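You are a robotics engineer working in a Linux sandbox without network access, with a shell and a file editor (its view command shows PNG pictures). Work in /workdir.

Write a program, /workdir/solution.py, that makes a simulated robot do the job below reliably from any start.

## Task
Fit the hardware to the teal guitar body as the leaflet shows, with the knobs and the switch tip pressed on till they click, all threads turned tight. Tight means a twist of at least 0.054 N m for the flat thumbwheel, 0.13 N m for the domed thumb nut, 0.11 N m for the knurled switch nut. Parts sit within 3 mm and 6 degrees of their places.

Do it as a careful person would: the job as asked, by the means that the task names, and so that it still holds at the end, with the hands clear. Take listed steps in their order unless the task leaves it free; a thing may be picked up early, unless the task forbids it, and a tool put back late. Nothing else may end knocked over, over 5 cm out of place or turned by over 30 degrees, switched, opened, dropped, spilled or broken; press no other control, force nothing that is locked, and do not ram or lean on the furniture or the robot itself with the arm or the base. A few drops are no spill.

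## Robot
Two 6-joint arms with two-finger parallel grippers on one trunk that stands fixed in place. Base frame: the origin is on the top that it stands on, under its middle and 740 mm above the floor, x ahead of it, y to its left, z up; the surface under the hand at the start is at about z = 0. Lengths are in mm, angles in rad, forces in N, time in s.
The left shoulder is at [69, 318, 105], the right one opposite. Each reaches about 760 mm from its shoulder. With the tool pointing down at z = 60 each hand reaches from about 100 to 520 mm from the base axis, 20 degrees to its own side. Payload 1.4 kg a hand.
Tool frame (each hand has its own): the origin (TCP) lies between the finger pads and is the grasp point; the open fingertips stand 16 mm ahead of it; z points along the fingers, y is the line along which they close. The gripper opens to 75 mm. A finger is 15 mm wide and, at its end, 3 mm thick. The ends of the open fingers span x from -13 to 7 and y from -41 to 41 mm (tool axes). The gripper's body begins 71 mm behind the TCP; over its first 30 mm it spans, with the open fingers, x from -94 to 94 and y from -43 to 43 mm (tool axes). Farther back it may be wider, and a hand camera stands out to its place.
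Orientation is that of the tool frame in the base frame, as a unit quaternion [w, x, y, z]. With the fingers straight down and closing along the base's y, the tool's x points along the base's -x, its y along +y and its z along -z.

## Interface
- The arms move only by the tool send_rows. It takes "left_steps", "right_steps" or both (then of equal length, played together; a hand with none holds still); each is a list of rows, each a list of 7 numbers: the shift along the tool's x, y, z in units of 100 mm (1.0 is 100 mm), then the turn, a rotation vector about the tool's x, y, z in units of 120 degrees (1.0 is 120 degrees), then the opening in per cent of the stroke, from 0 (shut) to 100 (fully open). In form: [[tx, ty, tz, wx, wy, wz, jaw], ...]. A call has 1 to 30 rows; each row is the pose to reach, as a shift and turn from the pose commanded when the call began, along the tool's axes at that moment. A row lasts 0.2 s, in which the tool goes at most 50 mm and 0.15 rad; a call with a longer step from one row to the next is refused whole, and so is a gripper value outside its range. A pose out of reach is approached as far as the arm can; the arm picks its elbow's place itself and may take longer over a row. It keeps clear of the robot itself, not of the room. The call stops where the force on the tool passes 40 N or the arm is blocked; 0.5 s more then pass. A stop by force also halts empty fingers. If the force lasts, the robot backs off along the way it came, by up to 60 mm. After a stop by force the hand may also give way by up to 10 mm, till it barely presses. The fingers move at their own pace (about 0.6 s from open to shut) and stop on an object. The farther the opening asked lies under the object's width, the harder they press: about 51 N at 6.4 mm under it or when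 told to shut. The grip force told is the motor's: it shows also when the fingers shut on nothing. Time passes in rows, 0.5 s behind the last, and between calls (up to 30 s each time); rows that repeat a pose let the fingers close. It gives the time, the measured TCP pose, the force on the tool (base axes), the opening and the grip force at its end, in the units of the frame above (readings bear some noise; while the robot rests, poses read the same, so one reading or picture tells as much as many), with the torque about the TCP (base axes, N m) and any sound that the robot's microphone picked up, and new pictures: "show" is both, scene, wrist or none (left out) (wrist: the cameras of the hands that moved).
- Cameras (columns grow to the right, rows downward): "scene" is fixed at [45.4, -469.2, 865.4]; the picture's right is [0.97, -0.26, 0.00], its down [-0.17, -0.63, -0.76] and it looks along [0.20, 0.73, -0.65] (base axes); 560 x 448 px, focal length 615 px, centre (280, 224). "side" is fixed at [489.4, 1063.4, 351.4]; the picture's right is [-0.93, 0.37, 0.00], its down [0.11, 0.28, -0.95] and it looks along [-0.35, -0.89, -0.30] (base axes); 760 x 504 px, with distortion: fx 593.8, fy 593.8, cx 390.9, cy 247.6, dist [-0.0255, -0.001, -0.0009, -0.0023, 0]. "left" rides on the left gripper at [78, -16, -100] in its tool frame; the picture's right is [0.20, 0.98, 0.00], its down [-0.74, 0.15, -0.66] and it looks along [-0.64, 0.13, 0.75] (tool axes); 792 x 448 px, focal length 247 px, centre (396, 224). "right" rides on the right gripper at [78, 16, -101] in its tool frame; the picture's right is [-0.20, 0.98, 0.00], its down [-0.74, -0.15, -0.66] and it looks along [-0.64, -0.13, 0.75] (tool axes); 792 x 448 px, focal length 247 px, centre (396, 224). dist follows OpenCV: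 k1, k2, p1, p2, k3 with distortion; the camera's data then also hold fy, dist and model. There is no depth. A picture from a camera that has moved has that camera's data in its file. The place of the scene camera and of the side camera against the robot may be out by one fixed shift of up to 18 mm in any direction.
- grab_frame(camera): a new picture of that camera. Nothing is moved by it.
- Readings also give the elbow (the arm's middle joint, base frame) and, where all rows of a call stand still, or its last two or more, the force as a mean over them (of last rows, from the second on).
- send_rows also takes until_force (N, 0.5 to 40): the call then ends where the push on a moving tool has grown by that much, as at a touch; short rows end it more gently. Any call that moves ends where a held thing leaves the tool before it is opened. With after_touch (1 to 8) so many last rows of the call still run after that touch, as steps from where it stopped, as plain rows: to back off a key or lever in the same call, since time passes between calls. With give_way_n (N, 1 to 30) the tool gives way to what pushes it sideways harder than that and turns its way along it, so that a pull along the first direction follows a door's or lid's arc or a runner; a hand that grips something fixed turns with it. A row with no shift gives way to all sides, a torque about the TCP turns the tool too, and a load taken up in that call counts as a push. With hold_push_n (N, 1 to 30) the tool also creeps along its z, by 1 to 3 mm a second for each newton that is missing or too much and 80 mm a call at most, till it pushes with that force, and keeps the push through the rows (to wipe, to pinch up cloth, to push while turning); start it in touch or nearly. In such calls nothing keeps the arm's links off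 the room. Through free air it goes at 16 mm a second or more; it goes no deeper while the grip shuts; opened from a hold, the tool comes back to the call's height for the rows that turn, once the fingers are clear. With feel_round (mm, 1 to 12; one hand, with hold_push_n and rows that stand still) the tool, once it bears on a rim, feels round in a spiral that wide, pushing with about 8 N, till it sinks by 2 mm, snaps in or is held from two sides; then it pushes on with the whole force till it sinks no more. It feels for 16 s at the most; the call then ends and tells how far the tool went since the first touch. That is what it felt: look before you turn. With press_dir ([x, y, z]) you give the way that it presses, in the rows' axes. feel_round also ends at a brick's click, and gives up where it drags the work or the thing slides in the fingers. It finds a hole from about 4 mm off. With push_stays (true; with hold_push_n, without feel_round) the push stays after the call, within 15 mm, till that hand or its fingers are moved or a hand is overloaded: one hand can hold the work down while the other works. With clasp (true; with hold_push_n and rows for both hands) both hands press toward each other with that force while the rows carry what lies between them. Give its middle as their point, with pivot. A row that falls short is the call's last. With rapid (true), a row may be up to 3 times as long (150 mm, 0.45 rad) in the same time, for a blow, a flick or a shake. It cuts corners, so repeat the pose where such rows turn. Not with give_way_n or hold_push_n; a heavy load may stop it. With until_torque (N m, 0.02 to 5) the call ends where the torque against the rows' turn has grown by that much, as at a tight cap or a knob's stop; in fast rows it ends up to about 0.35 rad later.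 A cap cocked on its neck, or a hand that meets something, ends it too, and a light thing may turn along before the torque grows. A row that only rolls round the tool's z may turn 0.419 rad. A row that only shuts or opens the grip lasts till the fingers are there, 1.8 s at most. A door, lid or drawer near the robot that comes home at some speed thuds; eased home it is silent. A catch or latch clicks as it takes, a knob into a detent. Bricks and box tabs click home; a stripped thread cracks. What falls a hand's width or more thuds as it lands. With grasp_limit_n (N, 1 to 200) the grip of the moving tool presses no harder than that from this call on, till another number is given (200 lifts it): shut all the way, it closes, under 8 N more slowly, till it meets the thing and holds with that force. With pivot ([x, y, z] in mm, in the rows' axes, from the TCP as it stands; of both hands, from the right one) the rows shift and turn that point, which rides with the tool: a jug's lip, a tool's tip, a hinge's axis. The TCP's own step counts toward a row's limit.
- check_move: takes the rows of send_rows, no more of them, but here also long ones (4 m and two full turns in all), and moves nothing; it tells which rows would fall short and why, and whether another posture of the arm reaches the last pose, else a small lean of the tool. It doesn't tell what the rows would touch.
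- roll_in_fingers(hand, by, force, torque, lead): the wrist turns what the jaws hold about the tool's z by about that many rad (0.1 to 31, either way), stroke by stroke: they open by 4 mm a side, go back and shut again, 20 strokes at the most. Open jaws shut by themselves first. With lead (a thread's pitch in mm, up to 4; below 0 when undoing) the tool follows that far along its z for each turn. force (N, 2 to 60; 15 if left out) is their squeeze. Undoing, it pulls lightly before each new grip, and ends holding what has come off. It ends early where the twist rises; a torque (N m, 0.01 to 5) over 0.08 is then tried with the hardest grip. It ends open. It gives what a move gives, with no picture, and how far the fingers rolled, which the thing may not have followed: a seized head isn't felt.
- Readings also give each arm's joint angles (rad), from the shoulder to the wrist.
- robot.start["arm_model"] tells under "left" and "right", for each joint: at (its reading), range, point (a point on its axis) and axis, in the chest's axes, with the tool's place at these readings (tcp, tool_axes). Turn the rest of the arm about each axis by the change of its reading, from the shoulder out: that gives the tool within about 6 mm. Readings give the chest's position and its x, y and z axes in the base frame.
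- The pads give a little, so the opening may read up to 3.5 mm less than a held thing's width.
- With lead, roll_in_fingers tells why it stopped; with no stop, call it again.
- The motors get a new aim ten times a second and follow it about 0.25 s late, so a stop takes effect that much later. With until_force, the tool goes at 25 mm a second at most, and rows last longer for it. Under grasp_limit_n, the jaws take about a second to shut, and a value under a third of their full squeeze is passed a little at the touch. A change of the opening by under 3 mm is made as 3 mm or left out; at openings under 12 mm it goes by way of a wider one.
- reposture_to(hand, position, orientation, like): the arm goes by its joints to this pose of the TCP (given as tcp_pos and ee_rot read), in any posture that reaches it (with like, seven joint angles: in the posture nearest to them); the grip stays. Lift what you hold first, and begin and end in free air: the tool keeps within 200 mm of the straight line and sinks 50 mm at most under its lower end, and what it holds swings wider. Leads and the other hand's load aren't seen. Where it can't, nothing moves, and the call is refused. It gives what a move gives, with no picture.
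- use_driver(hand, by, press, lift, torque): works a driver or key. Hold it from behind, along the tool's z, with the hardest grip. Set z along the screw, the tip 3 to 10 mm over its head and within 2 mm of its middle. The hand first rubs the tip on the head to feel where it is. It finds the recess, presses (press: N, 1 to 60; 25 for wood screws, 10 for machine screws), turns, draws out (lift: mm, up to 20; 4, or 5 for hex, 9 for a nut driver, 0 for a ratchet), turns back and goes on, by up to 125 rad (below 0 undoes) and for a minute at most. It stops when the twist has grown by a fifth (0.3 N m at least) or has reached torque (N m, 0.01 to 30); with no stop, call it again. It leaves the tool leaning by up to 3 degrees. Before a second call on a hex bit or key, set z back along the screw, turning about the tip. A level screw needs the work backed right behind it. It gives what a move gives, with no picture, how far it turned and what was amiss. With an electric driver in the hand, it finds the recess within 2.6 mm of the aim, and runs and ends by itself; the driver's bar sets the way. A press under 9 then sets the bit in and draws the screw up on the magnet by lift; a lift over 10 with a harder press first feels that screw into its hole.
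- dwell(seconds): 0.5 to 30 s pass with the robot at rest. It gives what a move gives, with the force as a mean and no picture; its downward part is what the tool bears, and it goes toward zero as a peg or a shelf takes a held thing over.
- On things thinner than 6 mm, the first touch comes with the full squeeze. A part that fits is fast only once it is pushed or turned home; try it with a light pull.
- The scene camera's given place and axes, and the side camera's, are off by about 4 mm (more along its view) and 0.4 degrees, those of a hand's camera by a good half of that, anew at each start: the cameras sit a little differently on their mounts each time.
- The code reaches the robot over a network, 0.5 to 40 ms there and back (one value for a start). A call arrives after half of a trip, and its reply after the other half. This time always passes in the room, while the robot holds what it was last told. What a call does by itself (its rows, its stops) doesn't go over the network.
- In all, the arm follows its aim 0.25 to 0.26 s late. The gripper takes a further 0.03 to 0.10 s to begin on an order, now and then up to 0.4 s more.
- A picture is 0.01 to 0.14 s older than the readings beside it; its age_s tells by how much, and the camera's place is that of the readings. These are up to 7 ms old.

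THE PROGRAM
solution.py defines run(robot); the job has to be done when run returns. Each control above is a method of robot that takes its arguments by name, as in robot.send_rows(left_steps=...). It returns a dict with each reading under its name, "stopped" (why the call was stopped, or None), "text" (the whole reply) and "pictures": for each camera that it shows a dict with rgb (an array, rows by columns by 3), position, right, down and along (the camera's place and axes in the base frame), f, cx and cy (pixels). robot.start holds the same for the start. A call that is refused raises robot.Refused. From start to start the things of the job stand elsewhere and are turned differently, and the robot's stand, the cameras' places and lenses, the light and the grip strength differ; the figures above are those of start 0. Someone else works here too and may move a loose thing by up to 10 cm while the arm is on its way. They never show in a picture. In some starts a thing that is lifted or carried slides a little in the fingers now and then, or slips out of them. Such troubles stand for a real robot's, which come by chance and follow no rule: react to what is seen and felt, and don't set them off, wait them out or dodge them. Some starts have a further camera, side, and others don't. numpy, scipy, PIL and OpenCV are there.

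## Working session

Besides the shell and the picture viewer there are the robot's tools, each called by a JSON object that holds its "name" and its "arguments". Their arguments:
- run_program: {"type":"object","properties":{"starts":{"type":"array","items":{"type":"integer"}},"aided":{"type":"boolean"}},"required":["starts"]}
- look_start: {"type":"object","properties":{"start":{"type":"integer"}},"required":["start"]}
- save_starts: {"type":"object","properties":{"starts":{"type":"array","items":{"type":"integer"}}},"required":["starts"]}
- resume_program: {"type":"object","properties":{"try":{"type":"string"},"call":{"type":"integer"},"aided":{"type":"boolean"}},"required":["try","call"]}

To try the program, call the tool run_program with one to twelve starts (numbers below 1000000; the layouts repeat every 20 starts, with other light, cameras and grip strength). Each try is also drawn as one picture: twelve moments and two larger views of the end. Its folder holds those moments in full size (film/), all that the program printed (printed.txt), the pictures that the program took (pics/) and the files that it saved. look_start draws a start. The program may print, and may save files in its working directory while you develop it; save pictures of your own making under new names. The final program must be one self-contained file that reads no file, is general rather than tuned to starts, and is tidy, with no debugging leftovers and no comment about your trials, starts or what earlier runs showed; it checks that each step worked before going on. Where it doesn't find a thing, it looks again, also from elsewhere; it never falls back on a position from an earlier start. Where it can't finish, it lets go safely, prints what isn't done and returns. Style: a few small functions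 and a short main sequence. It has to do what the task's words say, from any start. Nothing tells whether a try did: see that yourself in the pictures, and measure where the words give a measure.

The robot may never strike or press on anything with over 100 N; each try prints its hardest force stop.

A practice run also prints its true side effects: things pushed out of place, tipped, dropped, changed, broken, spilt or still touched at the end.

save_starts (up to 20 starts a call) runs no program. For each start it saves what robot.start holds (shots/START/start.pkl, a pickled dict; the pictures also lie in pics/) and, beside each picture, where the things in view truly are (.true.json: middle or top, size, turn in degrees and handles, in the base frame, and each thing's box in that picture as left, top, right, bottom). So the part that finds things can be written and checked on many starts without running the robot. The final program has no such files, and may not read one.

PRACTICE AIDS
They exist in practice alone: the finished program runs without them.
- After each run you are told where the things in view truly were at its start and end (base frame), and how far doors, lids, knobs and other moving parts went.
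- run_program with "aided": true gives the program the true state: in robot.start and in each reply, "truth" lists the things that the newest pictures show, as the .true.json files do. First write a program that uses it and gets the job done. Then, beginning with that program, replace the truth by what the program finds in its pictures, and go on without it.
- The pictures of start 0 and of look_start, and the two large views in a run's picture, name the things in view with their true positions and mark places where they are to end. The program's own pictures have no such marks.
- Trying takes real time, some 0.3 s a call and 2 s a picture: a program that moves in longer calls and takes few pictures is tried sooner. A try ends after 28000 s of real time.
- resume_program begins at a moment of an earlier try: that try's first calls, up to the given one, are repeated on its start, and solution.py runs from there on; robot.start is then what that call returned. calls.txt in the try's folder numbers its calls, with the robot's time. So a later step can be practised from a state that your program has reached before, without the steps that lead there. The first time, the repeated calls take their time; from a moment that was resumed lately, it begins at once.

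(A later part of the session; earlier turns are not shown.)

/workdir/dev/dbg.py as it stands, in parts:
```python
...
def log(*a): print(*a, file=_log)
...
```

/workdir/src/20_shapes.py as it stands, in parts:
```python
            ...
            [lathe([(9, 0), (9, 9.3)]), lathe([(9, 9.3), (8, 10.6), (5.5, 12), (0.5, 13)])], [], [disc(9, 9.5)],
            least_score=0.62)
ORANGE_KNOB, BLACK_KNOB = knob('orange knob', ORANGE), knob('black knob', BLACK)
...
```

{"name": "run_program", "arguments": {"starts": [426,433,413,402], "aided": true}}

```text
start 426: the program ran to its end; ended at 453 s after 373 calls; force stops 0; side effects: none; picture: runs/057_start426/film.png
truly, at the start (base frame, mm): open black pickup middle [134.0, 38.0, 13.0], turned 11.0 degrees; cream pickup ring middle [382.0, 134.0, 4.0], turned -2.0 degrees; covered gold pickup middle [283.0, 89.0, 13.0], turned 14.0 degrees; cream pickup ring middle [456.0, 107.0, 4.0], turned 6.0 degrees; saddle bridge middle [423.0, 253.0, 7.0], turned 2.0 degrees; tailpiece middle [479.0, 303.0, 7.0], turned -15.0 degrees; jack plate middle [374.0, 326.0, 9.0], turned -106.0 degrees; cream switch washer middle [320.0, 164.0, 2.0], turned -96.0 degrees; flat thumbwheel middle [267.0, 346.0, 3.0], turned -105.0 degrees; domed thumb nut middle [385.0, 261.0, 7.0], turned -90.0 degrees; flat thumbwheel middle [270.0, 180.0, 3.0], turned -92.0 degrees; domed thumb nut middle [147.0, 215.0, 7.0], turned -120.0 degrees; black knob middle [245.0, 266.0, 8.0], turned -122.0 degrees; black knob middle [297.0, 296.0, 8.0], turned -70.0 degrees; orange knob middle [102.0, 135.0, 8.0], turned -68.0 degrees; orange knob middle [201.0, 192.0, 8.0], turned -74.0 degrees
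truly, at the end (base frame, mm): open black pickup middle [134.0, 38.0, 13.0], turned 11.0 degrees; cream pickup ring middle [382.0, 134.0, 4.0], turned -2.0 degrees; covered gold pickup middle [283.0, 89.0, 13.0], turned 14.0 degrees; cream pickup ring middle [456.0, 107.0, 4.0], turned 6.0 degrees; saddle bridge middle [423.0, 253.0, 7.0], turned 2.0 degrees; tailpiece middle [479.0, 303.0, 7.0], turned -15.0 degrees; jack plate middle [374.0, 326.0, 9.0], turned -106.0 degrees; cream switch washer middle [320.0, 164.0, 2.0], turned -96.0 degrees; flat thumbwheel middle [267.0, 346.0, 3.0], turned -105.0 degrees; domed thumb nut middle [311.0, 229.0, 7.0], turned -28.0 degrees; flat thumbwheel middle [270.0, 180.0, 3.0], turned -92.0 degrees; domed thumb nut middle [149.0, 134.0, 9.0], turned 4.0 degrees; black knob middle [245.0, 266.0, 8.0], turned -122.0 degrees; black knob middle [297.0, 296.0, 8.0], turned -70.0 degrees; orange knob middle [101.0, 138.0, 8.0], turned -67.0 degrees; orange knob middle [201.0, 192.0, 8.0], turned -74.0 degrees

start 433: the program ran to its end; ended at 405 s after 327 calls; force stops 0; side effects: none; picture: runs/057_start433/film.png
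truly, at the start (base frame, mm): open black pickup middle [148.0, 227.0, 13.0], turned 12.0 degrees; cream pickup ring middle [377.0, 322.0, 4.0], turned -11.0 degrees; covered gold pickup middle [261.0, 321.0, 13.0], turned 0.0 degrees; cream pickup ring middle [474.0, 318.0, 4.0], turned -1.0 degrees; saddle bridge middle [476.0, 449.0, 7.0], turned -19.0 degrees; tailpiece middle [591.0, 473.0, 7.0], turned 10.0 degrees; jack plate middle [369.0, 520.0, 9.0], turned -85.0 degrees; cream switch washer middle [301.0, 425.0, 2.0], turned -92.0 degrees; flat thumbwheel middle [147.0, 397.0, 3.0], turned -101.0 degrees; domed thumb nut middle [261.0, 511.0, 7.0], turned -60.0 degrees; flat thumbwheel middle [178.0, 471.0, 3.0], turned -75.0 degrees; domed thumb nut middle [313.0, 367.0, 7.0], turned -75.0 degrees; black knob middle [423.0, 522.0, 8.0], turned -119.0 degrees; black knob middle [310.0, 503.0, 8.0], turned -104.0 degrees; orange knob middle [171.0, 319.0, 8.0], turned -87.0 degrees; orange knob middle [240.0, 419.0, 8.0], turned -100.0 degrees
truly, at the end (base frame, mm): open black pickup middle [148.0, 227.0, 13.0], turned 12.0 degrees; cream pickup ring middle [377.0, 322.0, 4.0], turned -11.0 degrees; covered gold pickup middle [261.0, 321.0, 13.0], turned 0.0 degrees; cream pickup ring middle [474.0, 318.0, 4.0], turned -1.0 degrees; saddle bridge middle [476.0, 449.0, 7.0], turned -19.0 degrees; tailpiece middle [591.0, 473.0, 7.0], turned 10.0 degrees; jack plate middle [369.0, 520.0, 9.0], turned -85.0 degrees; cream switch washer middle [301.0, 425.0, 2.0], turned -92.0 degrees; flat thumbwheel middle [147.0, 397.0, 3.0], turned -101.0 degrees; domed thumb nut middle [110.0, 53.0, 9.0], turned -124.0 degrees; flat thumbwheel middle [178.0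, 471.0, 3.0], turned -75.0 degrees; domed thumb nut middle [160.0, 48.0, 7.0], turned 117.0 degrees; black knob middle [423.0, 522.0, 8.0], turned -119.0 degrees; black knob middle [310.0, 503.0, 8.0], turned -104.0 degrees; orange knob middle [171.0, 319.0, 8.0], turned -87.0 degrees; orange knob middle [240.0, 419.0, 8.0], turned -100.0 degrees

start 413: the program ran to its end; ended at 580 s after 490 calls; force stops 0; side effects: none; picture: runs/057_start413/film.png
truly, at the start (base frame, mm): open black pickup middle [148.0, 227.0, 13.0], turned 12.0 degrees; cream pickup ring middle [377.0, 322.0, 4.0], turned -11.0 degrees; covered gold pickup middle [261.0, 321.0, 13.0], turned 0.0 degrees; cream pickup ring middle [474.0, 318.0, 4.0], turned -1.0 degrees; saddle bridge middle [476.0, 449.0, 7.0], turned -19.0 degrees; tailpiece middle [591.0, 473.0, 7.0], turned 10.0 degrees; jack plate middle [369.0, 520.0, 9.0], turned -85.0 degrees; cream switch washer middle [301.0, 425.0, 2.0], turned -92.0 degrees; flat thumbwheel middle [147.0, 397.0, 3.0], turned -101.0 degrees; domed thumb nut middle [261.0, 511.0, 7.0], turned -60.0 degrees; flat thumbwheel middle [178.0, 471.0, 3.0], turned -75.0 degrees; domed thumb nut middle [313.0, 367.0, 7.0], turned -75.0 degrees; black knob middle [423.0, 522.0, 8.0], turned -119.0 degrees; black knob middle [310.0, 503.0, 8.0], turned -104.0 degrees; orange knob middle [171.0, 319.0, 8.0], turned -87.0 degrees; orange knob middle [240.0, 419.0, 8.0], turned -100.0 degrees
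truly, at the end (base frame, mm): open black pickup middle [148.0, 227.0, 13.0], turned 12.0 degrees; cream pickup ring middle [377.0, 322.0, 4.0], turned -11.0 degrees; covered gold pickup middle [261.0, 321.0, 13.0], turned 0.0 degrees; cream pickup ring middle [474.0, 318.0, 4.0], turned -1.0 degrees; saddle bridge middle [476.0, 449.0, 7.0], turned -19.0 degrees; tailpiece middle [591.0, 473.0, 7.0], turned 10.0 degrees; jack plate middle [369.0, 520.0, 9.0], turned -85.0 degrees; cream switch washer middle [301.0, 425.0, 2.0], turned -92.0 degrees; flat thumbwheel middle [147.0, 397.0, 3.0], turned -101.0 degrees; domed thumb nut middle [288.0, 523.0, 9.0], turned -144.0 degrees; flat thumbwheel middle [178.0, 471.0, 3.0], turned -75.0 degrees; domed thumb nut middle [313.0, 367.0, 7.0], turned -75.0 degrees; black knob middle [423.0, 522.0, 8.0], turned -119.0 degrees; black knob middle [310.0, 503.0, 8.0], turned -104.0 degrees; orange knob middle [171.0, 319.0, 8.0], turned -87.0 degrees; orange knob middle [240.0, 419.0, 8.0], turned -100.0 degrees

start 402: the program ran to its end; ended at 657 s after 565 calls; force stops 0; side effects: none; picture: runs/057_start402/film.png
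truly, at the start (base frame, mm): open black pickup middle [107.0, 16.0, 13.0], turned 7.0 degrees; cream pickup ring middle [360.0, 103.0, 4.0], turned 8.0 degrees; covered gold pickup middle [171.0, 132.0, 13.0], turned 35.0 degrees; cream pickup ring middle [467.0, 128.0, 4.0], turned 1.0 degrees; saddle bridge middle [428.0, 312.0, 7.0], turned -10.0 degrees; tailpiece middle [489.0, 291.0, 7.0], turned 19.0 degrees; jack plate middle [369.0, 322.0, 9.0], turned -94.0 degrees; cream switch washer middle [249.0, 95.0, 2.0], turned -99.0 degrees; flat thumbwheel middle [256.0, 293.0, 3.0], turned -124.0 degrees; domed thumb nut middle [173.0, 299.0, 7.0], turned -105.0 degrees; flat thumbwheel middle [128.0, 264.0, 3.0], turned -80.0 degrees; domed thumb nut middle [269.0, 152.0, 7.0], turned -103.0 degrees; black knob middle [378.0, 225.0, 8.0], turned -60.0 degrees; black knob middle [304.0, 303.0, 8.0], turned -90.0 degrees; orange knob middle [125.0, 217.0, 8.0], turned -110.0 degrees; orange knob middle [235.0, 237.0, 8.0], turned -86.0 degrees
truly, at the end (base frame, mm): open black pickup middle [107.0, 16.0, 13.0], turned 7.0 degrees; cream pickup ring middle [370.0, 93.0, 4.0], turned 8.0 degrees; covered gold pickup middle [171.0, 132.0, 13.0], turned 35.0 degrees; cream pickup ring middle [467.0, 128.0, 4.0], turned 1.0 degrees; saddle bridge middle [428.0, 312.0, 7.0], turned -10.0 degrees; tailpiece middle [489.0, 291.0, 7.0], turned 19.0 degrees; jack plate middle [369.0, 322.0, 9.0], turned -94.0 degrees; cream switch washer middle [249.0, 95.0, 2.0], turned -99.0 degrees; flat thumbwheel middle [256.0, 293.0, 3.0], turned -124.0 degrees; domed thumb nut middle [200.0, 38.0, 7.0], turned 0.0 degrees; flat thumbwheel middle [128.0, 264.0, 3.0],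 turned -80.0 degrees; domed thumb nut middle [269.0, 152.0, 7.0], turned -103.0 degrees; black knob middle [378.0, 225.0, 8.0], turned -60.0 degrees; black knob middle [304.0, 303.0, 8.0], turned -90.0 degrees; orange knob middle [125.0, 217.0, 8.0], turned -110.0 degrees; orange knob middle [235.0, 237.0, 8.0], turned -86.0 degrees
```

```bash
cd /workdir/runs; for s in 426 433 413 402; do echo == $s; grep -n "ROUND\|KNOCK\|RIGHT\|RESULT\|TROUBLE\|set down\|Error\|leant" 057_start$s/log.txt | sed "s/domed thumb nut/D/g; s/array//" | cut -c1-200; done
```

```text
== 426
113:KNOCK domed nut
143:    set down [ 329.67  221.99   11.79   88.59   23.73 -125.52]
159:ROUND domed nut t 166.1 views 37 seen (180, ([308.86, 212.94]), 0, 0.77) truth [('D', [293.0, 221.0, 7.0], 180)]
160:RIGHT
189:    set down [168.12 120.28  13.33 -59.33  60.45  75.59]
203:ROUND domed nut t 212.3 views 45 seen None truth [('D', [149.0, 134.0, 9.0], 90)]
221:RESULT domed nut ok
227:    set down [329.19 221.48   3.12  -0.14  -0.36  90.1 ]
230:KNOCK domed nut
255:    set down [328.28 219.77   3.45  -0.45  -0.06  59.71]
302:RIGHT
347:ROUND domed nut t 359.7 views 76 seen (180, ([284.1 , 337.07]), 0, 0.83) truth []
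348:TROUBLE the fingers missed the domed nut
413:ROUND domed nut t 411.2 views 87 seen (180, ([281.43, 337.24]), 0, 0.86) truth []
414:TROUBLE the fingers do not get round the domed nut
460:ROUND domed nut t 453.1 views 96 seen (180, ([283.85, 337.46]), 0, 0.88) truth []
461:TROUBLE the fingers missed the domed nut
462:RESULT domed nut LOST the fingers missed the domed nut
== 433
109:KNOCK domed nut
130:ROUND domed nut t 135.2 views 34 seen (0, ([200.87, 539.36]), 0, 0.73) truth []
131:TROUBLE the domed nut is no longer where it was
171:    set down [289.7  478.87   8.37 -71.74  41.21 102.4 ]
187:ROUND domed nut t 192.7 views 43 seen (0, ([289.02, 504.82]), 0, 0.65) truth [('D', [260.0, 509.0, 9.0], 127)]
207:ROUND domed nut t 215.9 views 49 seen (0, ([289.71, 505.62]), 0, 0.64) truth [('D', [260.0, 509.0, 9.0], 127)]
208:TROUBLE the domed nut is no longer where it was
209:RIGHT
227:RESULT domed nut ok
233:    set down [ 169.37   38.77    4.1     0.62   -0.69 -150.12]
236:KNOCK domed nut
256:ROUND domed nut t 265.0 views 58 seen (90, ([171.28,  38.4 ]), 80, 0.52) truth [('D', [162.0, 47.0, 9.0], 127)]
257:TROUBLE the domed nut is no longer where it was
280:    set down [147.12  -0.26   3.33   0.41   0.06 -59.89]
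306:ROUND domed nut t 321.9 views 66 seen (90, ([155.37, -10.6 ]), -112, 0.52) truth [('D', [149.0, -7.0, 9.0], 127)]
307:TROUBLE the domed nut is no longer where it was
308:RIGHT
331:    set down [130.2   41.93   2.95  -0.07   0.05 -89.86]
357:ROUND domed nut t 376.1 views 74 seen None truth [('D', [110.0, 53.0, 9.0], 127)]
358:TROUBLE the domed nut is no longer where it was
377:RESULT domed nut ok
383:    set down [ 168.93   39.94    3.63    0.04   -0.4  -150.18]
== 413
110:KNOCK domed nut
130:ROUND domed nut t 130.5 views 34 seen (0, ([219.94, 538.27]), 0, 0.77) truth []
131:TROUBLE the domed nut is no longer where it was
162:    set down [288.65 480.16  12.13  36.69  63.58 -52.01]
178:ROUND domed nut t 180.5 views 42 seen (180, ([297.89, 459.37]), 0, 0.87) truth [('D', [270.0, 470.0, 7.0], 180)]
179:RIGHT
210:    set down [288.36 480.27  16.74 -79.03  45.04  98.94]
227:ROUND domed nut t 230.3 views 50 seen (180, ([390.96, 417.23]), 0, 0.68) truth [('D', [257.0, 499.0, 9.0], 90)]
250:    set down [ 168.63   40.89    4.38    0.22   -0.48 -150.21]
290:ROUND domed nut t 294.4 views 60 seen (90, ([162.14,  42.42]), -112, 0.7) truth []
291:TROUBLE the fingers missed the domed nut
314:    set down [150.19 -18.06   3.48   0.8    0.13 -59.74]
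356:ROUND domed nut t 360.9 views 70 seen (0, ([146.63, -17.33]), 0, 0.83) truth []
357:TROUBLE the fingers missed the domed nut
375:RESULT domed nut ok
381:    set down [ 170.39   40.62    4.46    0.06   -0.78 -119.9 ]
384:KNOCK domed nut
416:ROUND domed nut t 410.4 views 80 seen (90, ([167.31,  39.81]), 52, 0.65) truth []
417:TROUBLE the robot is in the way of its left hand
440:    set down [288.99 478.46   3.47  -0.14  -0.72 -59.92]
481:ROUND domed nut t 477.7 views 90 seen (0, ([294.44, 476.11]), 0, 0.81) truth []
482:TROUBLE the fingers missed the domed nut
483:RIGHT
549:ROUND domed nut t 531.7 views 101 seen (0, ([296.11, 474.11]), 0, 0.66) truth [('D', [255.0, 500.0, 9.0], 90)]
550:TROUBLE the fingers do not get round the domed nut
568:TROUBLE the domed nut slid in the fingers
574:    set down [ 170.02   38.91    6.79    0.24    0.38 -120.42]
594:RESULT domed nut ok
600:    set down [ 168.78   37.15    4.12   -0.16   -0.81 -120.3 ]
== 402
114:KNOCK domed nut
135:    set down [190.45  37.42   7.13 -18.53  68.19  25.7 ]
152:ROUND domed nut t 153.5 views 35 seen (180, ([208.41,  55.2 ]), 0, 0.85) truth [('D', [217.0, 54.0, 7.0], 180)]
153:RIGHT
174:    set down [311.41 200.12  10.47  59.55  59.84 -74.6 ]
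190:ROUND domed nut t 194.4 views 42 seen (90, ([307.08, 192.78]), -84, 0.64) truth [('D', [315.0, 193.0, 9.0], 90), ('D', [269.0, 152.0, 7.0], 0)]
220:ROUND domed nut t 227.0 views 49 seen (90, ([304.25, 181.94]), 120, 0.68) truth [('D', [311.0, 184.0, 9.0], 90), ('D', [269.0, 152.0, 7.0], 0)]
221:TROUBLE the fingers missed the domed nut
243:    set down [190.79  38.57   0.35  -0.29  -0.29  59.91]
271:    set down [109.22 102.07   6.13   0.98   0.63 -30.07]
303:    set down [309.89 238.32   9.8   54.06  54.21 -77.48]
319:ROUND domed nut t 336.9 views 61 seen (180, ([310.13, 226.9 ]), 0, 0.79) truth [('D', [318.0, 226.0, 7.0], 180)]
342:    set down [310.69 199.97  13.58  60.17  59.66 -74.95]
359:ROUND domed nut t 383.0 views 68 seen (90, ([316.99, 193.02]), -92, 0.65) truth [('D', [325.0, 192.0, 9.0], 90), ('D', [269.0, 152.0, 7.0], 0)]
360:TROUBLE the domed nut is not ready to be taken
382:    set down [310.99 240.59  -1.48   0.14  -0.11 -89.78]
408:    set down [310.75 238.22   9.51  56.55  54.83 -77.92]
425:ROUND domed nut t 451.2 views 77 seen (0, ([310.12, 226.05]), 0, 0.81) truth [('D', [318.0, 227.0, 7.0], 0)]
443:RESULT domed nut ok
449:    set down [190.78  38.54  -0.99  -0.47  -0.29  30.14]
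452:KNOCK domed nut
482:    set down [190.21  39.55   5.21 -18.5   68.46  26.43]
498:ROUND domed nut t 520.2 views 88 seen (180, ([209.88,  50.63]), 0, 0.87) truth [('D', [219.0, 51.0, 7.0], 180)]
499:RIGHT
521:    set down [311.75 199.91  12.1   60.21  58.98 -74.97]
538:ROUND domed nut t 565.1 views 95 seen (90, ([318.26, 194.9 ]), -92, 0.63) truth [('D', [326.0, 195.0, 9.0], 90), ('D', [269.0, 152.0, 7.0], 0)]
560:    set down [290.7  239.99  -1.07   0.18  -0.31 -59.7 ]
586:    set down [290.32 240.17  10.    37.74  63.64 -51.89]
603:ROUND domed nut t 631.9 views 104 seen (0, ([295.05, 230.79]), 0, 0.82) truth [('D', [303.0, 232.0, 7.0], 0)]
621:RESULT domed nut ok
627:    set down [190.88  37.6   -0.83  -0.84  -0.05  30.25]
```

```bash
cd /workdir/runs; python3 - <<'E'
import glob,re,collections
n=0;C=collections.Counter()
for f in sorted(glob.glob('04[89]_*/log.txt')+glob.glob('05[0-5]_*/log.txt')+glob.glob('03[2-8]_*/log.txt')):
    L=open(f).read().split('\n');step=None
    if not any('CHECKPOINT' in l and ' 0 jack' in l for l in L): continue
    n+=1
    for i,l in enumerate(L):
        if l.startswith('CHECKPOINT'): step=' '.join(l.split()[3:]).replace(' held','')
        if l.startswith('TROUBLE') and 'left the tool' in l:
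            d=next((x for x in L[i:i+40] if 'dropped' in x),'')
            print(f[:-8],step,d.strip()[:60]);C[step]+=1
print(n,C)
E
```

```text
036_start81 switch nut dropped [(array([153.  ,  -4.18,   0.43,   0.  ,   0.  ,   0
038_start112 tailpiece dropped []
048_start203 gold pickup dropped [(0, 244.0, 319.0, 1.0, 0.91), (0, 244.0, 319.0, 1.0
048_start206 ring dropped [(0, 143.0, 0.0, 2.0, 0.95), (0, 145.0, 1.0, 1.0, 0.
048_start206 bridge dropped [(0, 432.0, 242.0, 3.0, 0.94), (0, 431.0, 243.0, 3.0
048_start208 tailpiece dropped [(0, 524.0, 475.0, 1.0, 0.93), (0, 524.0, 473.0, 1.0
048_start210 black pickup dropped [(0, 172.0, 34.0, 3.0, 0.85), (0, 174.0, 33.0, 4.0, 
053_start309 washer dropped [(0, 96.0, -149.0, 5.0, 0.93), (0, 97.0, -148.0, 5.0
053_start315 tailpiece dropped [(0, 334.0, 367.0, 3.0, 0.77), (0, 336.0, 367.0, 3.0
053_start315 domed nut dropped [(0, 180.0, 555.0, 5.0, 0.81), (0, 180.0, 555.0, 5.0
053_start317 black pickup dropped [(0, 302.0, -7.0, 44.0, 0.84), (0, 302.0, -8.0, 44.0
053_start317 black pickup dropped [(0, 372.0, -179.0, 44.0, 0.86), (0, 372.0, -180.0, 
054_start412 bridge dropped [(0, 150.0, 19.0, 4.0, 0.96), (0, 149.0, 17.0, 4.0, 
055_start423 tailpiece dropped [(0, 420.0, 433.0, 1.0, 0.93), (0, 420.0, 435.0, 1.0
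055_start426 tailpiece dropped [(0, 132.0, 45.0, 3.0, 0.82), (0, 133.0, 45.0, 2.0, 
055_start426 domed nut dropped [(180, 148.0, 10.0, 3.0, 0.89), (180, 147.0, 10.0, 3
055_start433 thumbwheel dropped [(0, 173.0, 395.0, 5.0, 0.82), (0, 175.0, 394.0, 4.0
82 Counter({'tailpiece': 5, 'black pickup': 3, 'bridge': 2, 'domed nut': 2, 'switch nut': 1, 'gold pickup': 1, 'ring': 1, 'washer': 1, 'thumbwheel': 1})
```

```bash
cd /workdir/dev; sed -i 's/least_score=0.62)/least_score=0.67)/' ../src/20_shapes.py; python3 build.py dbg.py e_mech.py; python3 -c "import sol"
```

```text
(no output)
```

{"name": "run_program", "arguments": {"starts": [442,446,447,449,452,453,454,457,458,440,441,443]}}

```text
start 442: the program ran to its end; ended at 1592 s after 1436 calls; force stops 0; side effects: none; picture: runs/058_start442/film.png
truly, at the start (base frame, mm): open black pickup middle [107.0, 16.0, 13.0], turned 7.0 degrees; cream pickup ring middle [360.0, 103.0, 4.0], turned 8.0 degrees; covered gold pickup middle [171.0, 132.0, 13.0], turned 35.0 degrees; cream pickup ring middle [467.0, 128.0, 4.0], turned 1.0 degrees; saddle bridge middle [428.0, 312.0, 7.0], turned -10.0 degrees; tailpiece middle [489.0, 291.0, 7.0], turned 19.0 degrees; jack plate middle [369.0, 322.0, 9.0], turned -94.0 degrees; cream switch washer middle [249.0, 95.0, 2.0], turned -99.0 degrees; flat thumbwheel middle [256.0, 293.0, 3.0], turned -124.0 degrees; domed thumb nut middle [173.0, 299.0, 7.0], turned -105.0 degrees; flat thumbwheel middle [128.0, 264.0, 3.0], turned -80.0 degrees; domed thumb nut middle [269.0, 152.0, 7.0], turned -103.0 degrees; black knob middle [378.0, 225.0, 8.0], turned -60.0 degrees; black knob middle [304.0, 303.0, 8.0], turned -90.0 degrees; orange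 knob middle [125.0, 217.0, 8.0], turned -110.0 degrees; orange knob middle [235.0, 237.0, 8.0], turned -86.0 degrees
truly, at the end (base frame, mm): open black pickup middle [345.0, -211.0, 42.0], turned -90.0 degrees; cream pickup ring middle [346.0, -135.0, 47.0], turned -90.0 degrees; covered gold pickup middle [345.0, -134.0, 42.0], turned -90.0 degrees; cream pickup ring middle [346.0, -211.0, 47.0], turned -90.0 degrees; saddle bridge middle [345.0, -88.0, 58.0], turned 90.0 degrees; tailpiece middle [346.0, -47.0, 50.0], turned -89.0 degrees; jack plate middle [268.0, -166.0, 40.0], turned -90.0 degrees; cream switch washer middle [418.0, -224.0, 45.0], turned -54.0 degrees; flat thumbwheel middle [308.0, -89.0, 48.0], turned -26.0 degrees; domed thumb nut middle [304.0, -47.0, 63.0], turned 119.0 degrees; flat thumbwheel middle [382.0, -89.0, 48.0], turned 3.0 degrees; domed thumb nut middle [386.0, -47.0, 63.0], turned -39.0 degrees; black knob middle [263.0, -13.0, 52.0], turned -7.0 degrees; black knob middle [229.0, -51.0, 52.0], turned -47.0 degrees; orange knob middle [265.0, -77.0, 52.0], turned 94.0 degrees; orange knob middle [235.0, -109.0, 52.0], turned 99.0 degrees

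start 446: the program ran to its end; ended at 1735 s after 1467 calls; force stops 1, the hardest at 40 N; side effects: none; picture: runs/058_start446/film.png
truly, at the start (base frame, mm): open black pickup middle [134.0, 38.0, 13.0], turned 11.0 degrees; cream pickup ring middle [382.0, 134.0, 4.0], turned -2.0 degrees; covered gold pickup middle [283.0, 89.0, 13.0], turned 14.0 degrees; cream pickup ring middle [456.0, 107.0, 4.0], turned 6.0 degrees; saddle bridge middle [423.0, 253.0, 7.0], turned 2.0 degrees; tailpiece middle [479.0, 303.0, 7.0], turned -15.0 degrees; jack plate middle [374.0, 326.0, 9.0], turned -106.0 degrees; cream switch washer middle [320.0, 164.0, 2.0], turned -96.0 degrees; flat thumbwheel middle [267.0, 346.0, 3.0], turned -105.0 degrees; domed thumb nut middle [385.0, 261.0, 7.0], turned -90.0 degrees; flat thumbwheel middle [270.0, 180.0, 3.0], turned -92.0 degrees; domed thumb nut middle [147.0, 215.0, 7.0], turned -120.0 degrees; black knob middle [245.0, 266.0, 8.0], turned -122.0 degrees; black knob middle [297.0, 296.0, 8.0], turned -70.0 degrees; orange knob middle [102.0, 135.0, 8.0], turned -68.0 degrees; orange knob middle [201.0, 192.0, 8.0], turned -74.0 degrees
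truly, at the end (base frame, mm): open black pickup middle [345.0, -212.0, 42.0], turned -90.0 degrees; cream pickup ring middle [344.0, -137.0, 47.0], turned -90.0 degrees; covered gold pickup middle [344.0, -136.0, 42.0], turned -90.0 degrees; cream pickup ring middle [345.0, -212.0, 47.0], turned -90.0 degrees; saddle bridge middle [344.0, -90.0, 58.0], turned -90.0 degrees; tailpiece middle [345.0, -48.0, 50.0], turned 90.0 degrees; jack plate middle [267.0, -167.0, 40.0], turned -91.0 degrees; cream switch washer middle [417.0, -225.0, 45.0], turned 128.0 degrees; flat thumbwheel middle [308.0, -90.0, 48.0], turned -37.0 degrees; domed thumb nut middle [304.0, -48.0, 63.0], turned -50.0 degrees; flat thumbwheel middle [382.0, -90.0, 48.0], turned -179.0 degrees; domed thumb nut middle [386.0, -48.0, 63.0], turned 83.0 degrees; black knob middle [263.0, -14.0, 52.0], turned -58.0 degrees; black knob middle [229.0, -52.0, 52.0], turned -13.0 degrees; orange knob middle [265.0, -78.0, 52.0], turned 88.0 degrees; orange knob middle [235.0, -110.0, 52.0], turned 13.0 degrees

start 447: the program ran to its end; ended at 1670 s after 1337 calls; force stops 0; side effects: none; picture: runs/058_start447/film.png
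truly, at the start (base frame, mm): open black pickup middle [119.0, 60.0, 13.0], turned -32.0 degrees; cream pickup ring middle [383.0, 137.0, 4.0], turned 7.0 degrees; covered gold pickup middle [255.0, 149.0, 13.0], turned -24.0 degrees; cream pickup ring middle [462.0, 114.0, 4.0], turned 2.0 degrees; saddle bridge middle [482.0, 302.0, 7.0], turned -30.0 degrees; tailpiece middle [569.0, 272.0, 7.0], turned 11.0 degrees; jack plate middle [390.0, 272.0, 9.0], turned -87.0 degrees; cream switch washer middle [328.0, 217.0, 2.0], turned -90.0 degrees; flat thumbwheel middle [253.0, 331.0, 3.0], turned -107.0 degrees; domed thumb nut middle [168.0, 255.0, 7.0], turned -61.0 degrees; flat thumbwheel middle [202.0, 299.0, 3.0], turned -114.0 degrees; domed thumb nut middle [325.0, 159.0, 7.0], turned -80.0 degrees; black knob middle [248.0, 282.0, 8.0], turned -88.0 degrees; black knob middle [313.0, 270.0, 8.0], turned -74.0 degrees; orange knob middle [84.0, 152.0, 8.0], turned -88.0 degrees; orange knob middle [218.0, 227.0, 8.0], turned -96.0 degrees
truly, at the end (base frame, mm): open black pickup middle [344.0, -211.0, 42.0], turned -90.0 degrees; cream pickup ring middle [345.0, -136.0, 47.0], turned -90.0 degrees; covered gold pickup middle [345.0, -135.0, 42.0], turned 90.0 degrees; cream pickup ring middle [344.0, -211.0, 47.0], turned -90.0 degrees; saddle bridge middle [344.0, -89.0, 58.0], turned 89.0 degrees; tailpiece middle [345.0, -47.0, 50.0], turned -90.0 degrees; jack plate middle [267.0, -167.0, 40.0], turned -91.0 degrees; cream switch washer middle [417.0, -224.0, 45.0], turned 151.0 degrees; flat thumbwheel middle [382.0, -89.0, 48.0], turned -72.0 degrees; domed thumb nut middle [386.0, -47.0, 63.0], turned -157.0 degrees; flat thumbwheel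 middle [308.0, -89.0, 48.0], turned 104.0 degrees; domed thumb nut middle [304.0, -47.0, 63.0], turned 100.0 degrees; black knob middle [229.0, -51.0, 52.0], turned 114.0 degrees; black knob middle [263.0, -13.0, 52.0], turned 131.0 degrees; orange knob middle [265.0, -77.0, 52.0], turned 170.0 degrees; orange knob middle [235.0, -109.0, 52.0], turned -26.0 degrees

start 449: the program ran to its end; ended at 1609 s after 1303 calls; force stops 0; side effects: none; picture: runs/058_start449/film.png
truly, at the start (base frame, mm): open black pickup middle [149.0, 83.0, 13.0], turned -11.0 degrees; cream pickup ring middle [379.0, 99.0, 4.0], turned 4.0 degrees; covered gold pickup middle [280.0, 122.0, 13.0], turned -31.0 degrees; cream pickup ring middle [456.0, 161.0, 4.0], turned 3.0 degrees; saddle bridge middle [520.0, 275.0, 7.0], turned 0.0 degrees; tailpiece middle [463.0, 274.0, 7.0], turned 1.0 degrees; jack plate middle [391.0, 293.0, 9.0], turned -83.0 degrees; cream switch washer middle [334.0, 228.0, 2.0], turned -85.0 degrees; flat thumbwheel middle [280.0, 283.0, 3.0], turned -116.0 degrees; domed thumb nut middle [174.0, 315.0, 7.0], turned -70.0 degrees; flat thumbwheel middle [137.0, 228.0, 3.0], turned -94.0 degrees; domed thumb nut middle [211.0, 169.0, 7.0], turned -122.0 degrees; black knob middle [285.0, 342.0, 8.0], turned -77.0 degrees; black knob middle [385.0, 223.0, 8.0], turned -110.0 degrees; orange knob middle [216.0, 249.0, 8.0], turned -109.0 degrees; orange knob middle [274.0, 205.0, 8.0], turned -91.0 degrees
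truly, at the end (base frame, mm): open black pickup middle [345.0, -211.0, 42.0], turned -90.0 degrees; cream pickup ring middle [345.0, -136.0, 47.0], turned 90.0 degrees; covered gold pickup middle [345.0, -135.0, 42.0], turned -90.0 degrees; cream pickup ring middle [345.0, -211.0, 47.0], turned 90.0 degrees; saddle bridge middle [344.0, -89.0, 58.0], turned -90.0 degrees; tailpiece middle [345.0, -48.0, 50.0], turned -90.0 degrees; jack plate middle [267.0, -167.0, 40.0], turned -91.0 degrees; cream switch washer middle [416.0, -224.0, 45.0], turned -104.0 degrees; flat thumbwheel middle [307.0, -89.0, 48.0], turned -91.0 degrees; domed thumb nut middle [303.0, -47.0, 63.0], turned 91.0 degrees; flat thumbwheel middle [381.0, -89.0, 48.0], turned 10.0 degrees; domed thumb nut middle [385.0, -47.0, 63.0], turned 88.0 degrees; black knob middle [228.0, -51.0, 53.0], turned -70.0 degrees; black knob middle [262.0, -13.0, 52.0], turned -45.0 degrees; orange knob middle [234.0, -109.0, 52.0], turned 76.0 degrees; orange knob middle [264.0, -77.0, 52.0], turned -26.0 degrees

start 452: the program ran to its end; ended at 1652 s after 1408 calls; force stops 0; side effects: none; picture: runs/058_start452/film.png
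truly, at the start (base frame, mm): open black pickup middle [150.0, 45.0, 13.0], turned -4.0 degrees; cream pickup ring middle [384.0, 128.0, 4.0], turned -7.0 degrees; covered gold pickup middle [252.0, 134.0, 13.0], turned 1.0 degrees; cream pickup ring middle [463.0, 147.0, 4.0], turned 7.0 degrees; saddle bridge middle [481.0, 265.0, 7.0], turned 27.0 degrees; tailpiece middle [548.0, 297.0, 7.0], turned -10.0 degrees; jack plate middle [384.0, 293.0, 9.0], turned -96.0 degrees; cream switch washer middle [331.0, 233.0, 2.0], turned -94.0 degrees; flat thumbwheel middle [233.0, 321.0, 3.0], turned -100.0 degrees; domed thumb nut middle [157.0, 312.0, 7.0], turned -118.0 degrees; flat thumbwheel middle [115.0, 171.0, 3.0], turned -82.0 degrees; domed thumb nut middle [176.0, 231.0, 7.0], turned -114.0 degrees; black knob middle [335.0, 341.0, 8.0], turned -76.0 degrees; black knob middle [381.0, 222.0, 8.0], turned -95.0 degrees; orange knob middle [271.0, 274.0, 8.0], turned -96.0 degrees; orange knob middle [197.0, 129.0, 8.0], turned -79.0 degrees
truly, at the end (base frame, mm): open black pickup middle [345.0, -210.0, 42.0], turned -90.0 degrees; cream pickup ring middle [346.0, -135.0, 47.0], turned 90.0 degrees; covered gold pickup middle [345.0, -135.0, 42.0], turned 90.0 degrees; cream pickup ring middle [346.0, -210.0, 47.0], turned 90.0 degrees; saddle bridge middle [345.0, -88.0, 58.0], turned 89.0 degrees; tailpiece middle [346.0, -46.0, 50.0], turned -89.0 degrees; jack plate middle [268.0, -166.0, 40.0], turned -91.0 degrees; cream switch washer middle [418.0, -225.0, 45.0], turned 159.0 degrees; flat thumbwheel middle [308.0, -89.0, 48.0], turned 177.0 degrees; domed thumb nut middle [304.0, -47.0, 63.0], turned 90.0 degrees; flat thumbwheel middle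 [382.0, -89.0, 48.0], turned 82.0 degrees; domed thumb nut middle [386.0, -47.0, 63.0], turned 24.0 degrees; black knob middle [263.0, -13.0, 52.0], turned 117.0 degrees; black knob middle [229.0, -51.0, 52.0], turned 113.0 degrees; orange knob middle [235.0, -109.0, 52.0], turned -50.0 degrees; orange knob middle [265.0, -77.0, 52.0], turned 164.0 degrees

start 453: the program ran to its end; ended at 1588 s after 2226 calls; force stops 0; side effects: none; picture: runs/058_start453/film.png
truly, at the start (base frame, mm): open black pickup middle [148.0, 227.0, 13.0], turned 12.0 degrees; cream pickup ring middle [377.0, 322.0, 4.0], turned -11.0 degrees; covered gold pickup middle [261.0, 321.0, 13.0], turned 0.0 degrees; cream pickup ring middle [474.0, 318.0, 4.0], turned -1.0 degrees; saddle bridge middle [476.0, 449.0, 7.0], turned -19.0 degrees; tailpiece middle [591.0, 473.0, 7.0], turned 10.0 degrees; jack plate middle [369.0, 520.0, 9.0], turned -85.0 degrees; cream switch washer middle [301.0, 425.0, 2.0], turned -92.0 degrees; flat thumbwheel middle [147.0, 397.0, 3.0], turned -101.0 degrees; domed thumb nut middle [261.0, 511.0, 7.0], turned -60.0 degrees; flat thumbwheel middle [178.0, 471.0, 3.0], turned -75.0 degrees; domed thumb nut middle [313.0, 367.0, 7.0], turned -75.0 degrees; black knob middle [423.0, 522.0, 8.0], turned -119.0 degrees; black knob middle [310.0, 503.0, 8.0], turned -104.0 degrees; orange knob middle [171.0, 319.0, 8.0], turned -87.0 degrees; orange knob middle [240.0, 419.0, 8.0], turned -100.0 degrees
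truly, at the end (base frame, mm): open black pickup middle [345.0, -10.0, 42.0], turned -90.0 degrees; cream pickup ring middle [345.0, 66.0, 47.0], turned -90.0 degrees; covered gold pickup middle [344.0, 66.0, 42.0], turned -90.0 degrees; cream pickup ring middle [344.0, -10.0, 47.0], turned -90.0 degrees; saddle bridge middle [344.0, 112.0, 58.0], turned -90.0 degrees; tailpiece middle [344.0, 154.0, 50.0], turned 90.0 degrees; jack plate middle [266.0, 32.0, 40.0], turned 89.0 degrees; cream switch washer middle [416.0, -25.0, 45.0], turned 88.0 degrees; flat thumbwheel middle [308.0, 111.0, 48.0], turned 63.0 degrees; domed thumb nut middle [303.0, 153.0, 63.0], turned -129.0 degrees; flat thumbwheel middle [382.0, 111.0, 48.0], turned 33.0 degrees; domed thumb nut middle [385.0, 153.0, 63.0], turned -111.0 degrees; black knob middle [262.0, 187.0, 52.0], turned 56.0 degrees; black knob middle [228.0, 149.0, 52.0], turned 116.0 degrees; orange knob middle [235.0, 91.0, 52.0], turned 81.0 degrees; orange knob middle [265.0, 123.0, 52.0], turned 87.0 degrees

start 454: the program ran to its end; ended at 1583 s after 1277 calls; force stops 0; side effects: none; picture: runs/058_start454/film.png
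truly, at the start (base frame, mm): open black pickup middle [125.0, 68.0, 13.0], turned -8.0 degrees; cream pickup ring middle [377.0, 118.0, 4.0], turned 5.0 degrees; covered gold pickup middle [230.0, 135.0, 13.0], turned -18.0 degrees; cream pickup ring middle [451.0, 132.0, 4.0], turned 2.0 degrees; saddle bridge middle [499.0, 271.0, 7.0], turned 5.0 degrees; tailpiece middle [598.0, 269.0, 7.0], turned -5.0 degrees; jack plate middle [431.0, 321.0, 9.0], turned -65.0 degrees; cream switch washer middle [293.0, 205.0, 2.0], turned -87.0 degrees; flat thumbwheel middle [262.0, 267.0, 3.0], turned -88.0 degrees; domed thumb nut middle [358.0, 323.0, 7.0], turned -91.0 degrees; flat thumbwheel middle [214.0, 316.0, 3.0], turned -59.0 degrees; domed thumb nut middle [311.0, 143.0, 7.0], turned -121.0 degrees; black knob middle [264.0, 312.0, 8.0], turned -80.0 degrees; black knob middle [339.0, 270.0, 8.0], turned -53.0 degrees; orange knob middle [115.0, 153.0, 8.0], turned -57.0 degrees; orange knob middle [169.0, 227.0, 8.0], turned -77.0 degrees
truly, at the end (base frame, mm): open black pickup middle [345.0, -212.0, 42.0], turned -90.0 degrees; cream pickup ring middle [346.0, -135.0, 47.0], turned 90.0 degrees; covered gold pickup middle [346.0, -134.0, 42.0], turned 90.0 degrees; cream pickup ring middle [346.0, -211.0, 47.0], turned 90.0 degrees; saddle bridge middle [346.0, -88.0, 58.0], turned -90.0 degrees; tailpiece middle [346.0, -46.0, 50.0], turned 90.0 degrees; jack plate middle [267.0, -167.0, 40.0], turned 89.0 degrees; cream switch washer middle [417.0, -224.0, 45.0], turned -55.0 degrees; flat thumbwheel middle [308.0, -89.0, 48.0], turned 91.0 degrees; domed thumb nut middle [305.0, -47.0, 63.0], turned -116.0 degrees; flat thumbwheel middle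 [382.0, -89.0, 48.0], turned -47.0 degrees; domed thumb nut middle [387.0, -47.0, 63.0], turned -37.0 degrees; black knob middle [230.0, -51.0, 52.0], turned -57.0 degrees; black knob middle [264.0, -13.0, 52.0], turned -9.0 degrees; orange knob middle [266.0, -77.0, 51.0], turned -168.0 degrees; orange knob middle [235.0, -109.0, 52.0], turned -39.0 degrees

start 457: the program ran to its end; ended at 1577 s after 1288 calls; force stops 0; side effects: none; picture: runs/058_start457/film.png
truly, at the start (base frame, mm): open black pickup middle [128.0, 97.0, 13.0], turned -5.0 degrees; cream pickup ring middle [309.0, 99.0, 4.0], turned 4.0 degrees; covered gold pickup middle [230.0, 125.0, 13.0], turned -8.0 degrees; cream pickup ring middle [447.0, 155.0, 4.0], turned -16.0 degrees; saddle bridge middle [434.0, 275.0, 7.0], turned 1.0 degrees; tailpiece middle [490.0, 293.0, 7.0], turned -9.0 degrees; jack plate middle [377.0, 310.0, 9.0], turned -85.0 degrees; cream switch washer middle [348.0, 228.0, 2.0], turned -90.0 degrees; flat thumbwheel middle [244.0, 313.0, 3.0], turned -93.0 degrees; domed thumb nut middle [173.0, 260.0, 7.0], turned -83.0 degrees; flat thumbwheel middle [223.0, 271.0, 3.0], turned -107.0 degrees; domed thumb nut middle [180.0, 297.0, 7.0], turned -88.0 degrees; black knob middle [312.0, 333.0, 8.0], turned -86.0 degrees; black knob middle [329.0, 283.0, 8.0], turned -83.0 degrees; orange knob middle [140.0, 212.0, 8.0], turned -93.0 degrees; orange knob middle [201.0, 213.0, 8.0], turned -106.0 degrees
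truly, at the end (base frame, mm): open black pickup middle [344.0, -211.0, 42.0], turned -90.0 degrees; cream pickup ring middle [345.0, -136.0, 47.0], turned 90.0 degrees; covered gold pickup middle [345.0, -135.0, 42.0], turned -90.0 degrees; cream pickup ring middle [345.0, -212.0, 47.0], turned 90.0 degrees; saddle bridge middle [344.0, -90.0, 58.0], turned 90.0 degrees; tailpiece middle [345.0, -48.0, 50.0], turned -90.0 degrees; jack plate middle [267.0, -168.0, 40.0], turned 89.0 degrees; cream switch washer middle [417.0, -224.0, 45.0], turned -7.0 degrees; flat thumbwheel middle [382.0, -89.0, 48.0], turned -72.0 degrees; domed thumb nut middle [386.0, -47.0, 63.0], turned 87.0 degrees; flat thumbwheel middle [308.0, -89.0, 48.0], turned -146.0 degrees; domed thumb nut middle [304.0, -47.0, 63.0], turned 128.0 degrees; black knob middle [263.0, -13.0, 52.0], turned -53.0 degrees; black knob middle [229.0, -51.0, 52.0], turned 115.0 degrees; orange knob middle [265.0, -77.0, 52.0], turned 102.0 degrees; orange knob middle [235.0, -109.0, 52.0], turned 93.0 degrees

start 458: the program ran to its end; ended at 1554 s after 1277 calls; force stops 0; side effects: none; picture: runs/058_start458/film.png
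truly, at the start (base frame, mm): open black pickup middle [153.0, 98.0, 13.0], turned -22.0 degrees; cream pickup ring middle [364.0, 135.0, 4.0], turned -12.0 degrees; covered gold pickup middle [274.0, 125.0, 13.0], turned 14.0 degrees; cream pickup ring middle [467.0, 132.0, 4.0], turned 5.0 degrees; saddle bridge middle [475.0, 293.0, 7.0], turned 24.0 degrees; tailpiece middle [555.0, 258.0, 7.0], turned -27.0 degrees; jack plate middle [399.0, 295.0, 9.0], turned -92.0 degrees; cream switch washer middle [333.0, 230.0, 2.0], turned -80.0 degrees; flat thumbwheel middle [262.0, 297.0, 3.0], turned -99.0 degrees; domed thumb nut middle [160.0, 304.0, 7.0], turned -86.0 degrees; flat thumbwheel middle [209.0, 277.0, 3.0], turned -100.0 degrees; domed thumb nut middle [156.0, 167.0, 7.0], turned -87.0 degrees; black knob middle [291.0, 344.0, 8.0], turned -76.0 degrees; black knob middle [331.0, 282.0, 8.0], turned -102.0 degrees; orange knob middle [89.0, 158.0, 8.0], turned -108.0 degrees; orange knob middle [234.0, 214.0, 8.0], turned -63.0 degrees
truly, at the end (base frame, mm): open black pickup middle [345.0, -211.0, 42.0], turned -90.0 degrees; cream pickup ring middle [345.0, -136.0, 47.0], turned -90.0 degrees; covered gold pickup middle [345.0, -136.0, 42.0], turned -90.0 degrees; cream pickup ring middle [345.0, -212.0, 47.0], turned 90.0 degrees; saddle bridge middle [345.0, -88.0, 58.0], turned 90.0 degrees; tailpiece middle [345.0, -48.0, 50.0], turned 90.0 degrees; jack plate middle [267.0, -167.0, 40.0], turned -91.0 degrees; cream switch washer middle [417.0, -225.0, 45.0], turned 32.0 degrees; flat thumbwheel middle [382.0, -89.0, 48.0], turned -172.0 degrees; domed thumb nut middle [304.0, -47.0, 63.0], turned 45.0 degrees; flat thumbwheel middle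 [308.0, -89.0, 48.0], turned -27.0 degrees; domed thumb nut middle [386.0, -47.0, 63.0], turned -54.0 degrees; black knob middle [263.0, -13.0, 52.0], turned -84.0 degrees; black knob middle [229.0, -51.0, 52.0], turned -68.0 degrees; orange knob middle [265.0, -77.0, 52.0], turned -12.0 degrees; orange knob middle [235.0, -109.0, 52.0], turned -9.0 degrees

start 440: the program ran to its end; ended at 1372 s after 1168 calls; force stops 0; side effects: none; picture: runs/058_start440/film.png
truly, at the start (base frame, mm): open black pickup middle [230.0, 325.0, 13.0], turned -34.0 degrees; cream pickup ring middle [375.0, 330.0, 4.0], turned 0.0 degrees; covered gold pickup middle [306.0, 317.0, 13.0], turned -7.0 degrees; cream pickup ring middle [455.0, 327.0, 4.0], turned 12.0 degrees; saddle bridge middle [495.0, 496.0, 7.0], turned -2.0 degrees; tailpiece middle [549.0, 496.0, 7.0], turned 5.0 degrees; jack plate middle [441.0, 422.0, 9.0], turned -64.0 degrees; cream switch washer middle [271.0, 415.0, 2.0], turned -67.0 degrees; flat thumbwheel middle [151.0, 505.0, 3.0], turned -61.0 degrees; domed thumb nut middle [251.0, 536.0, 7.0], turned -86.0 degrees; flat thumbwheel middle [210.0, 513.0, 3.0], turned -62.0 degrees; domed thumb nut middle [176.0, 430.0, 7.0], turned -87.0 degrees; black knob middle [294.0, 551.0, 8.0], turned -86.0 degrees; black knob middle [359.0, 473.0, 8.0], turned -71.0 degrees; orange knob middle [288.0, 484.0, 8.0], turned -87.0 degrees; orange knob middle [140.0, 306.0, 8.0], turned -126.0 degrees
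truly, at the end (base frame, mm): open black pickup middle [346.0, -11.0, 42.0], turned -90.0 degrees; cream pickup ring middle [345.0, 65.0, 47.0], turned 90.0 degrees; covered gold pickup middle [345.0, 65.0, 42.0], turned -90.0 degrees; cream pickup ring middle [346.0, -10.0, 47.0], turned 90.0 degrees; saddle bridge middle [346.0, 111.0, 58.0], turned -89.0 degrees; tailpiece middle [346.0, 153.0, 50.0], turned 90.0 degrees; jack plate middle [267.0, 33.0, 40.0], turned -91.0 degrees; cream switch washer middle [417.0, -25.0, 45.0], turned -23.0 degrees; flat thumbwheel middle [308.0, 111.0, 48.0], turned -57.0 degrees; domed thumb nut middle [386.0, 153.0, 63.0], turned -175.0 degrees; flat thumbwheel middle [382.0, 111.0, 48.0], turned -18.0 degrees; domed thumb nut middle [304.0, 153.0, 63.0], turned -151.0 degrees; black knob middle [263.0, 187.0, 52.0], turned -122.0 degrees; black knob middle [229.0, 149.0, 52.0], turned -103.0 degrees; orange knob middle [265.0, 123.0, 52.0], turned -61.0 degrees; orange knob middle [235.0, 91.0, 52.0], turned -59.0 degrees

start 441: the program ran to its end; ended at 1401 s after 1298 calls; force stops 0; side effects: none; picture: runs/058_start441/film.png
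truly, at the start (base frame, mm): open black pickup middle [122.0, 154.0, 13.0], turned -6.0 degrees; cream pickup ring middle [328.0, 217.0, 4.0], turned 0.0 degrees; covered gold pickup middle [240.0, 247.0, 13.0], turned 18.0 degrees; cream pickup ring middle [448.0, 229.0, 4.0], turned -16.0 degrees; saddle bridge middle [413.0, 403.0, 7.0], turned 0.0 degrees; tailpiece middle [463.0, 357.0, 7.0], turned 4.0 degrees; jack plate middle [372.0, 429.0, 9.0], turned -78.0 degrees; cream switch washer middle [313.0, 318.0, 2.0], turned -82.0 degrees; flat thumbwheel middle [155.0, 419.0, 3.0], turned -91.0 degrees; domed thumb nut middle [129.0, 373.0, 7.0], turned -78.0 degrees; flat thumbwheel middle [143.0, 242.0, 3.0], turned -115.0 degrees; domed thumb nut middle [169.0, 370.0, 7.0], turned -89.0 degrees; black knob middle [278.0, 366.0, 8.0], turned -89.0 degrees; black knob middle [416.0, 329.0, 8.0], turned -91.0 degrees; orange knob middle [163.0, 310.0, 8.0], turned -84.0 degrees; orange knob middle [251.0, 318.0, 8.0], turned -100.0 degrees
truly, at the end (base frame, mm): open black pickup middle [344.0, -112.0, 42.0], turned -90.0 degrees; cream pickup ring middle [346.0, -36.0, 47.0], turned 90.0 degrees; covered gold pickup middle [345.0, -35.0, 42.0], turned 90.0 degrees; cream pickup ring middle [345.0, -112.0, 47.0], turned -90.0 degrees; saddle bridge middle [346.0, 11.0, 58.0], turned -90.0 degrees; tailpiece middle [345.0, 52.0, 50.0], turned -90.0 degrees; jack plate middle [267.0, -66.0, 40.0], turned -91.0 degrees; cream switch washer middle [417.0, -125.0, 45.0], turned -79.0 degrees; flat thumbwheel middle [308.0, 11.0, 48.0], turned -107.0 degrees; domed thumb nut middle [304.0, 53.0, 63.0], turned -142.0 degrees; flat thumbwheel middle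 [382.0, 11.0, 48.0], turned -50.0 degrees; domed thumb nut middle [386.0, 53.0, 63.0], turned -169.0 degrees; black knob middle [263.0, 87.0, 52.0], turned -84.0 degrees; black knob middle [229.0, 49.0, 52.0], turned -54.0 degrees; orange knob middle [265.0, 23.0, 52.0], turned -81.0 degrees; orange knob middle [235.0, -9.0, 52.0], turned -61.0 degrees

start 443: the program ran to its end; ended at 1399 s after 1292 calls; force stops 0; side effects: none; picture: runs/058_start443/film.png
truly, at the start (base frame, mm): open black pickup middle [142.0, 220.0, 13.0], turned -34.0 degrees; cream pickup ring middle [322.0, 298.0, 4.0], turned -11.0 degrees; covered gold pickup middle [234.0, 330.0, 13.0], turned 13.0 degrees; cream pickup ring middle [439.0, 328.0, 4.0], turned 15.0 degrees; saddle bridge middle [433.0, 458.0, 7.0], turned -9.0 degrees; tailpiece middle [511.0, 465.0, 7.0], turned -11.0 degrees; jack plate middle [367.0, 492.0, 9.0], turned -95.0 degrees; cream switch washer middle [322.0, 395.0, 2.0], turned -92.0 degrees; flat thumbwheel middle [266.0, 466.0, 3.0], turned -73.0 degrees; domed thumb nut middle [160.0, 531.0, 7.0], turned -57.0 degrees; flat thumbwheel middle [122.0, 448.0, 3.0], turned -66.0 degrees; domed thumb nut middle [141.0, 359.0, 7.0], turned -73.0 degrees; black knob middle [386.0, 549.0, 8.0], turned -85.0 degrees; black knob middle [322.0, 507.0, 8.0], turned -89.0 degrees; orange knob middle [153.0, 307.0, 8.0], turned -80.0 degrees; orange knob middle [167.0, 416.0, 8.0], turned -72.0 degrees
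truly, at the end (base frame, mm): open black pickup middle [345.0, -10.0, 42.0], turned -90.0 degrees; cream pickup ring middle [345.0, 65.0, 47.0], turned -90.0 degrees; covered gold pickup middle [344.0, 65.0, 42.0], turned 90.0 degrees; cream pickup ring middle [345.0, -10.0, 47.0], turned -90.0 degrees; saddle bridge middle [344.0, 112.0, 58.0], turned -90.0 degrees; tailpiece middle [344.0, 154.0, 50.0], turned -90.0 degrees; jack plate middle [267.0, 33.0, 40.0], turned 89.0 degrees; cream switch washer middle [416.0, -25.0, 45.0], turned -19.0 degrees; flat thumbwheel middle [382.0, 111.0, 48.0], turned -20.0 degrees; domed thumb nut middle [386.0, 153.0, 63.0], turned -145.0 degrees; flat thumbwheel middle [308.0, 111.0, 48.0], turned -71.0 degrees; domed thumb nut middle [304.0, 153.0, 63.0], turned 150.0 degrees; black knob middle [263.0, 187.0, 52.0], turned -103.0 degrees; black knob middle [229.0, 149.0, 52.0], turned -112.0 degrees; orange knob middle [235.0, 91.0, 52.0], turned -162.0 degrees; orange knob middle [265.0, 123.0, 52.0], turned -73.0 degrees
```

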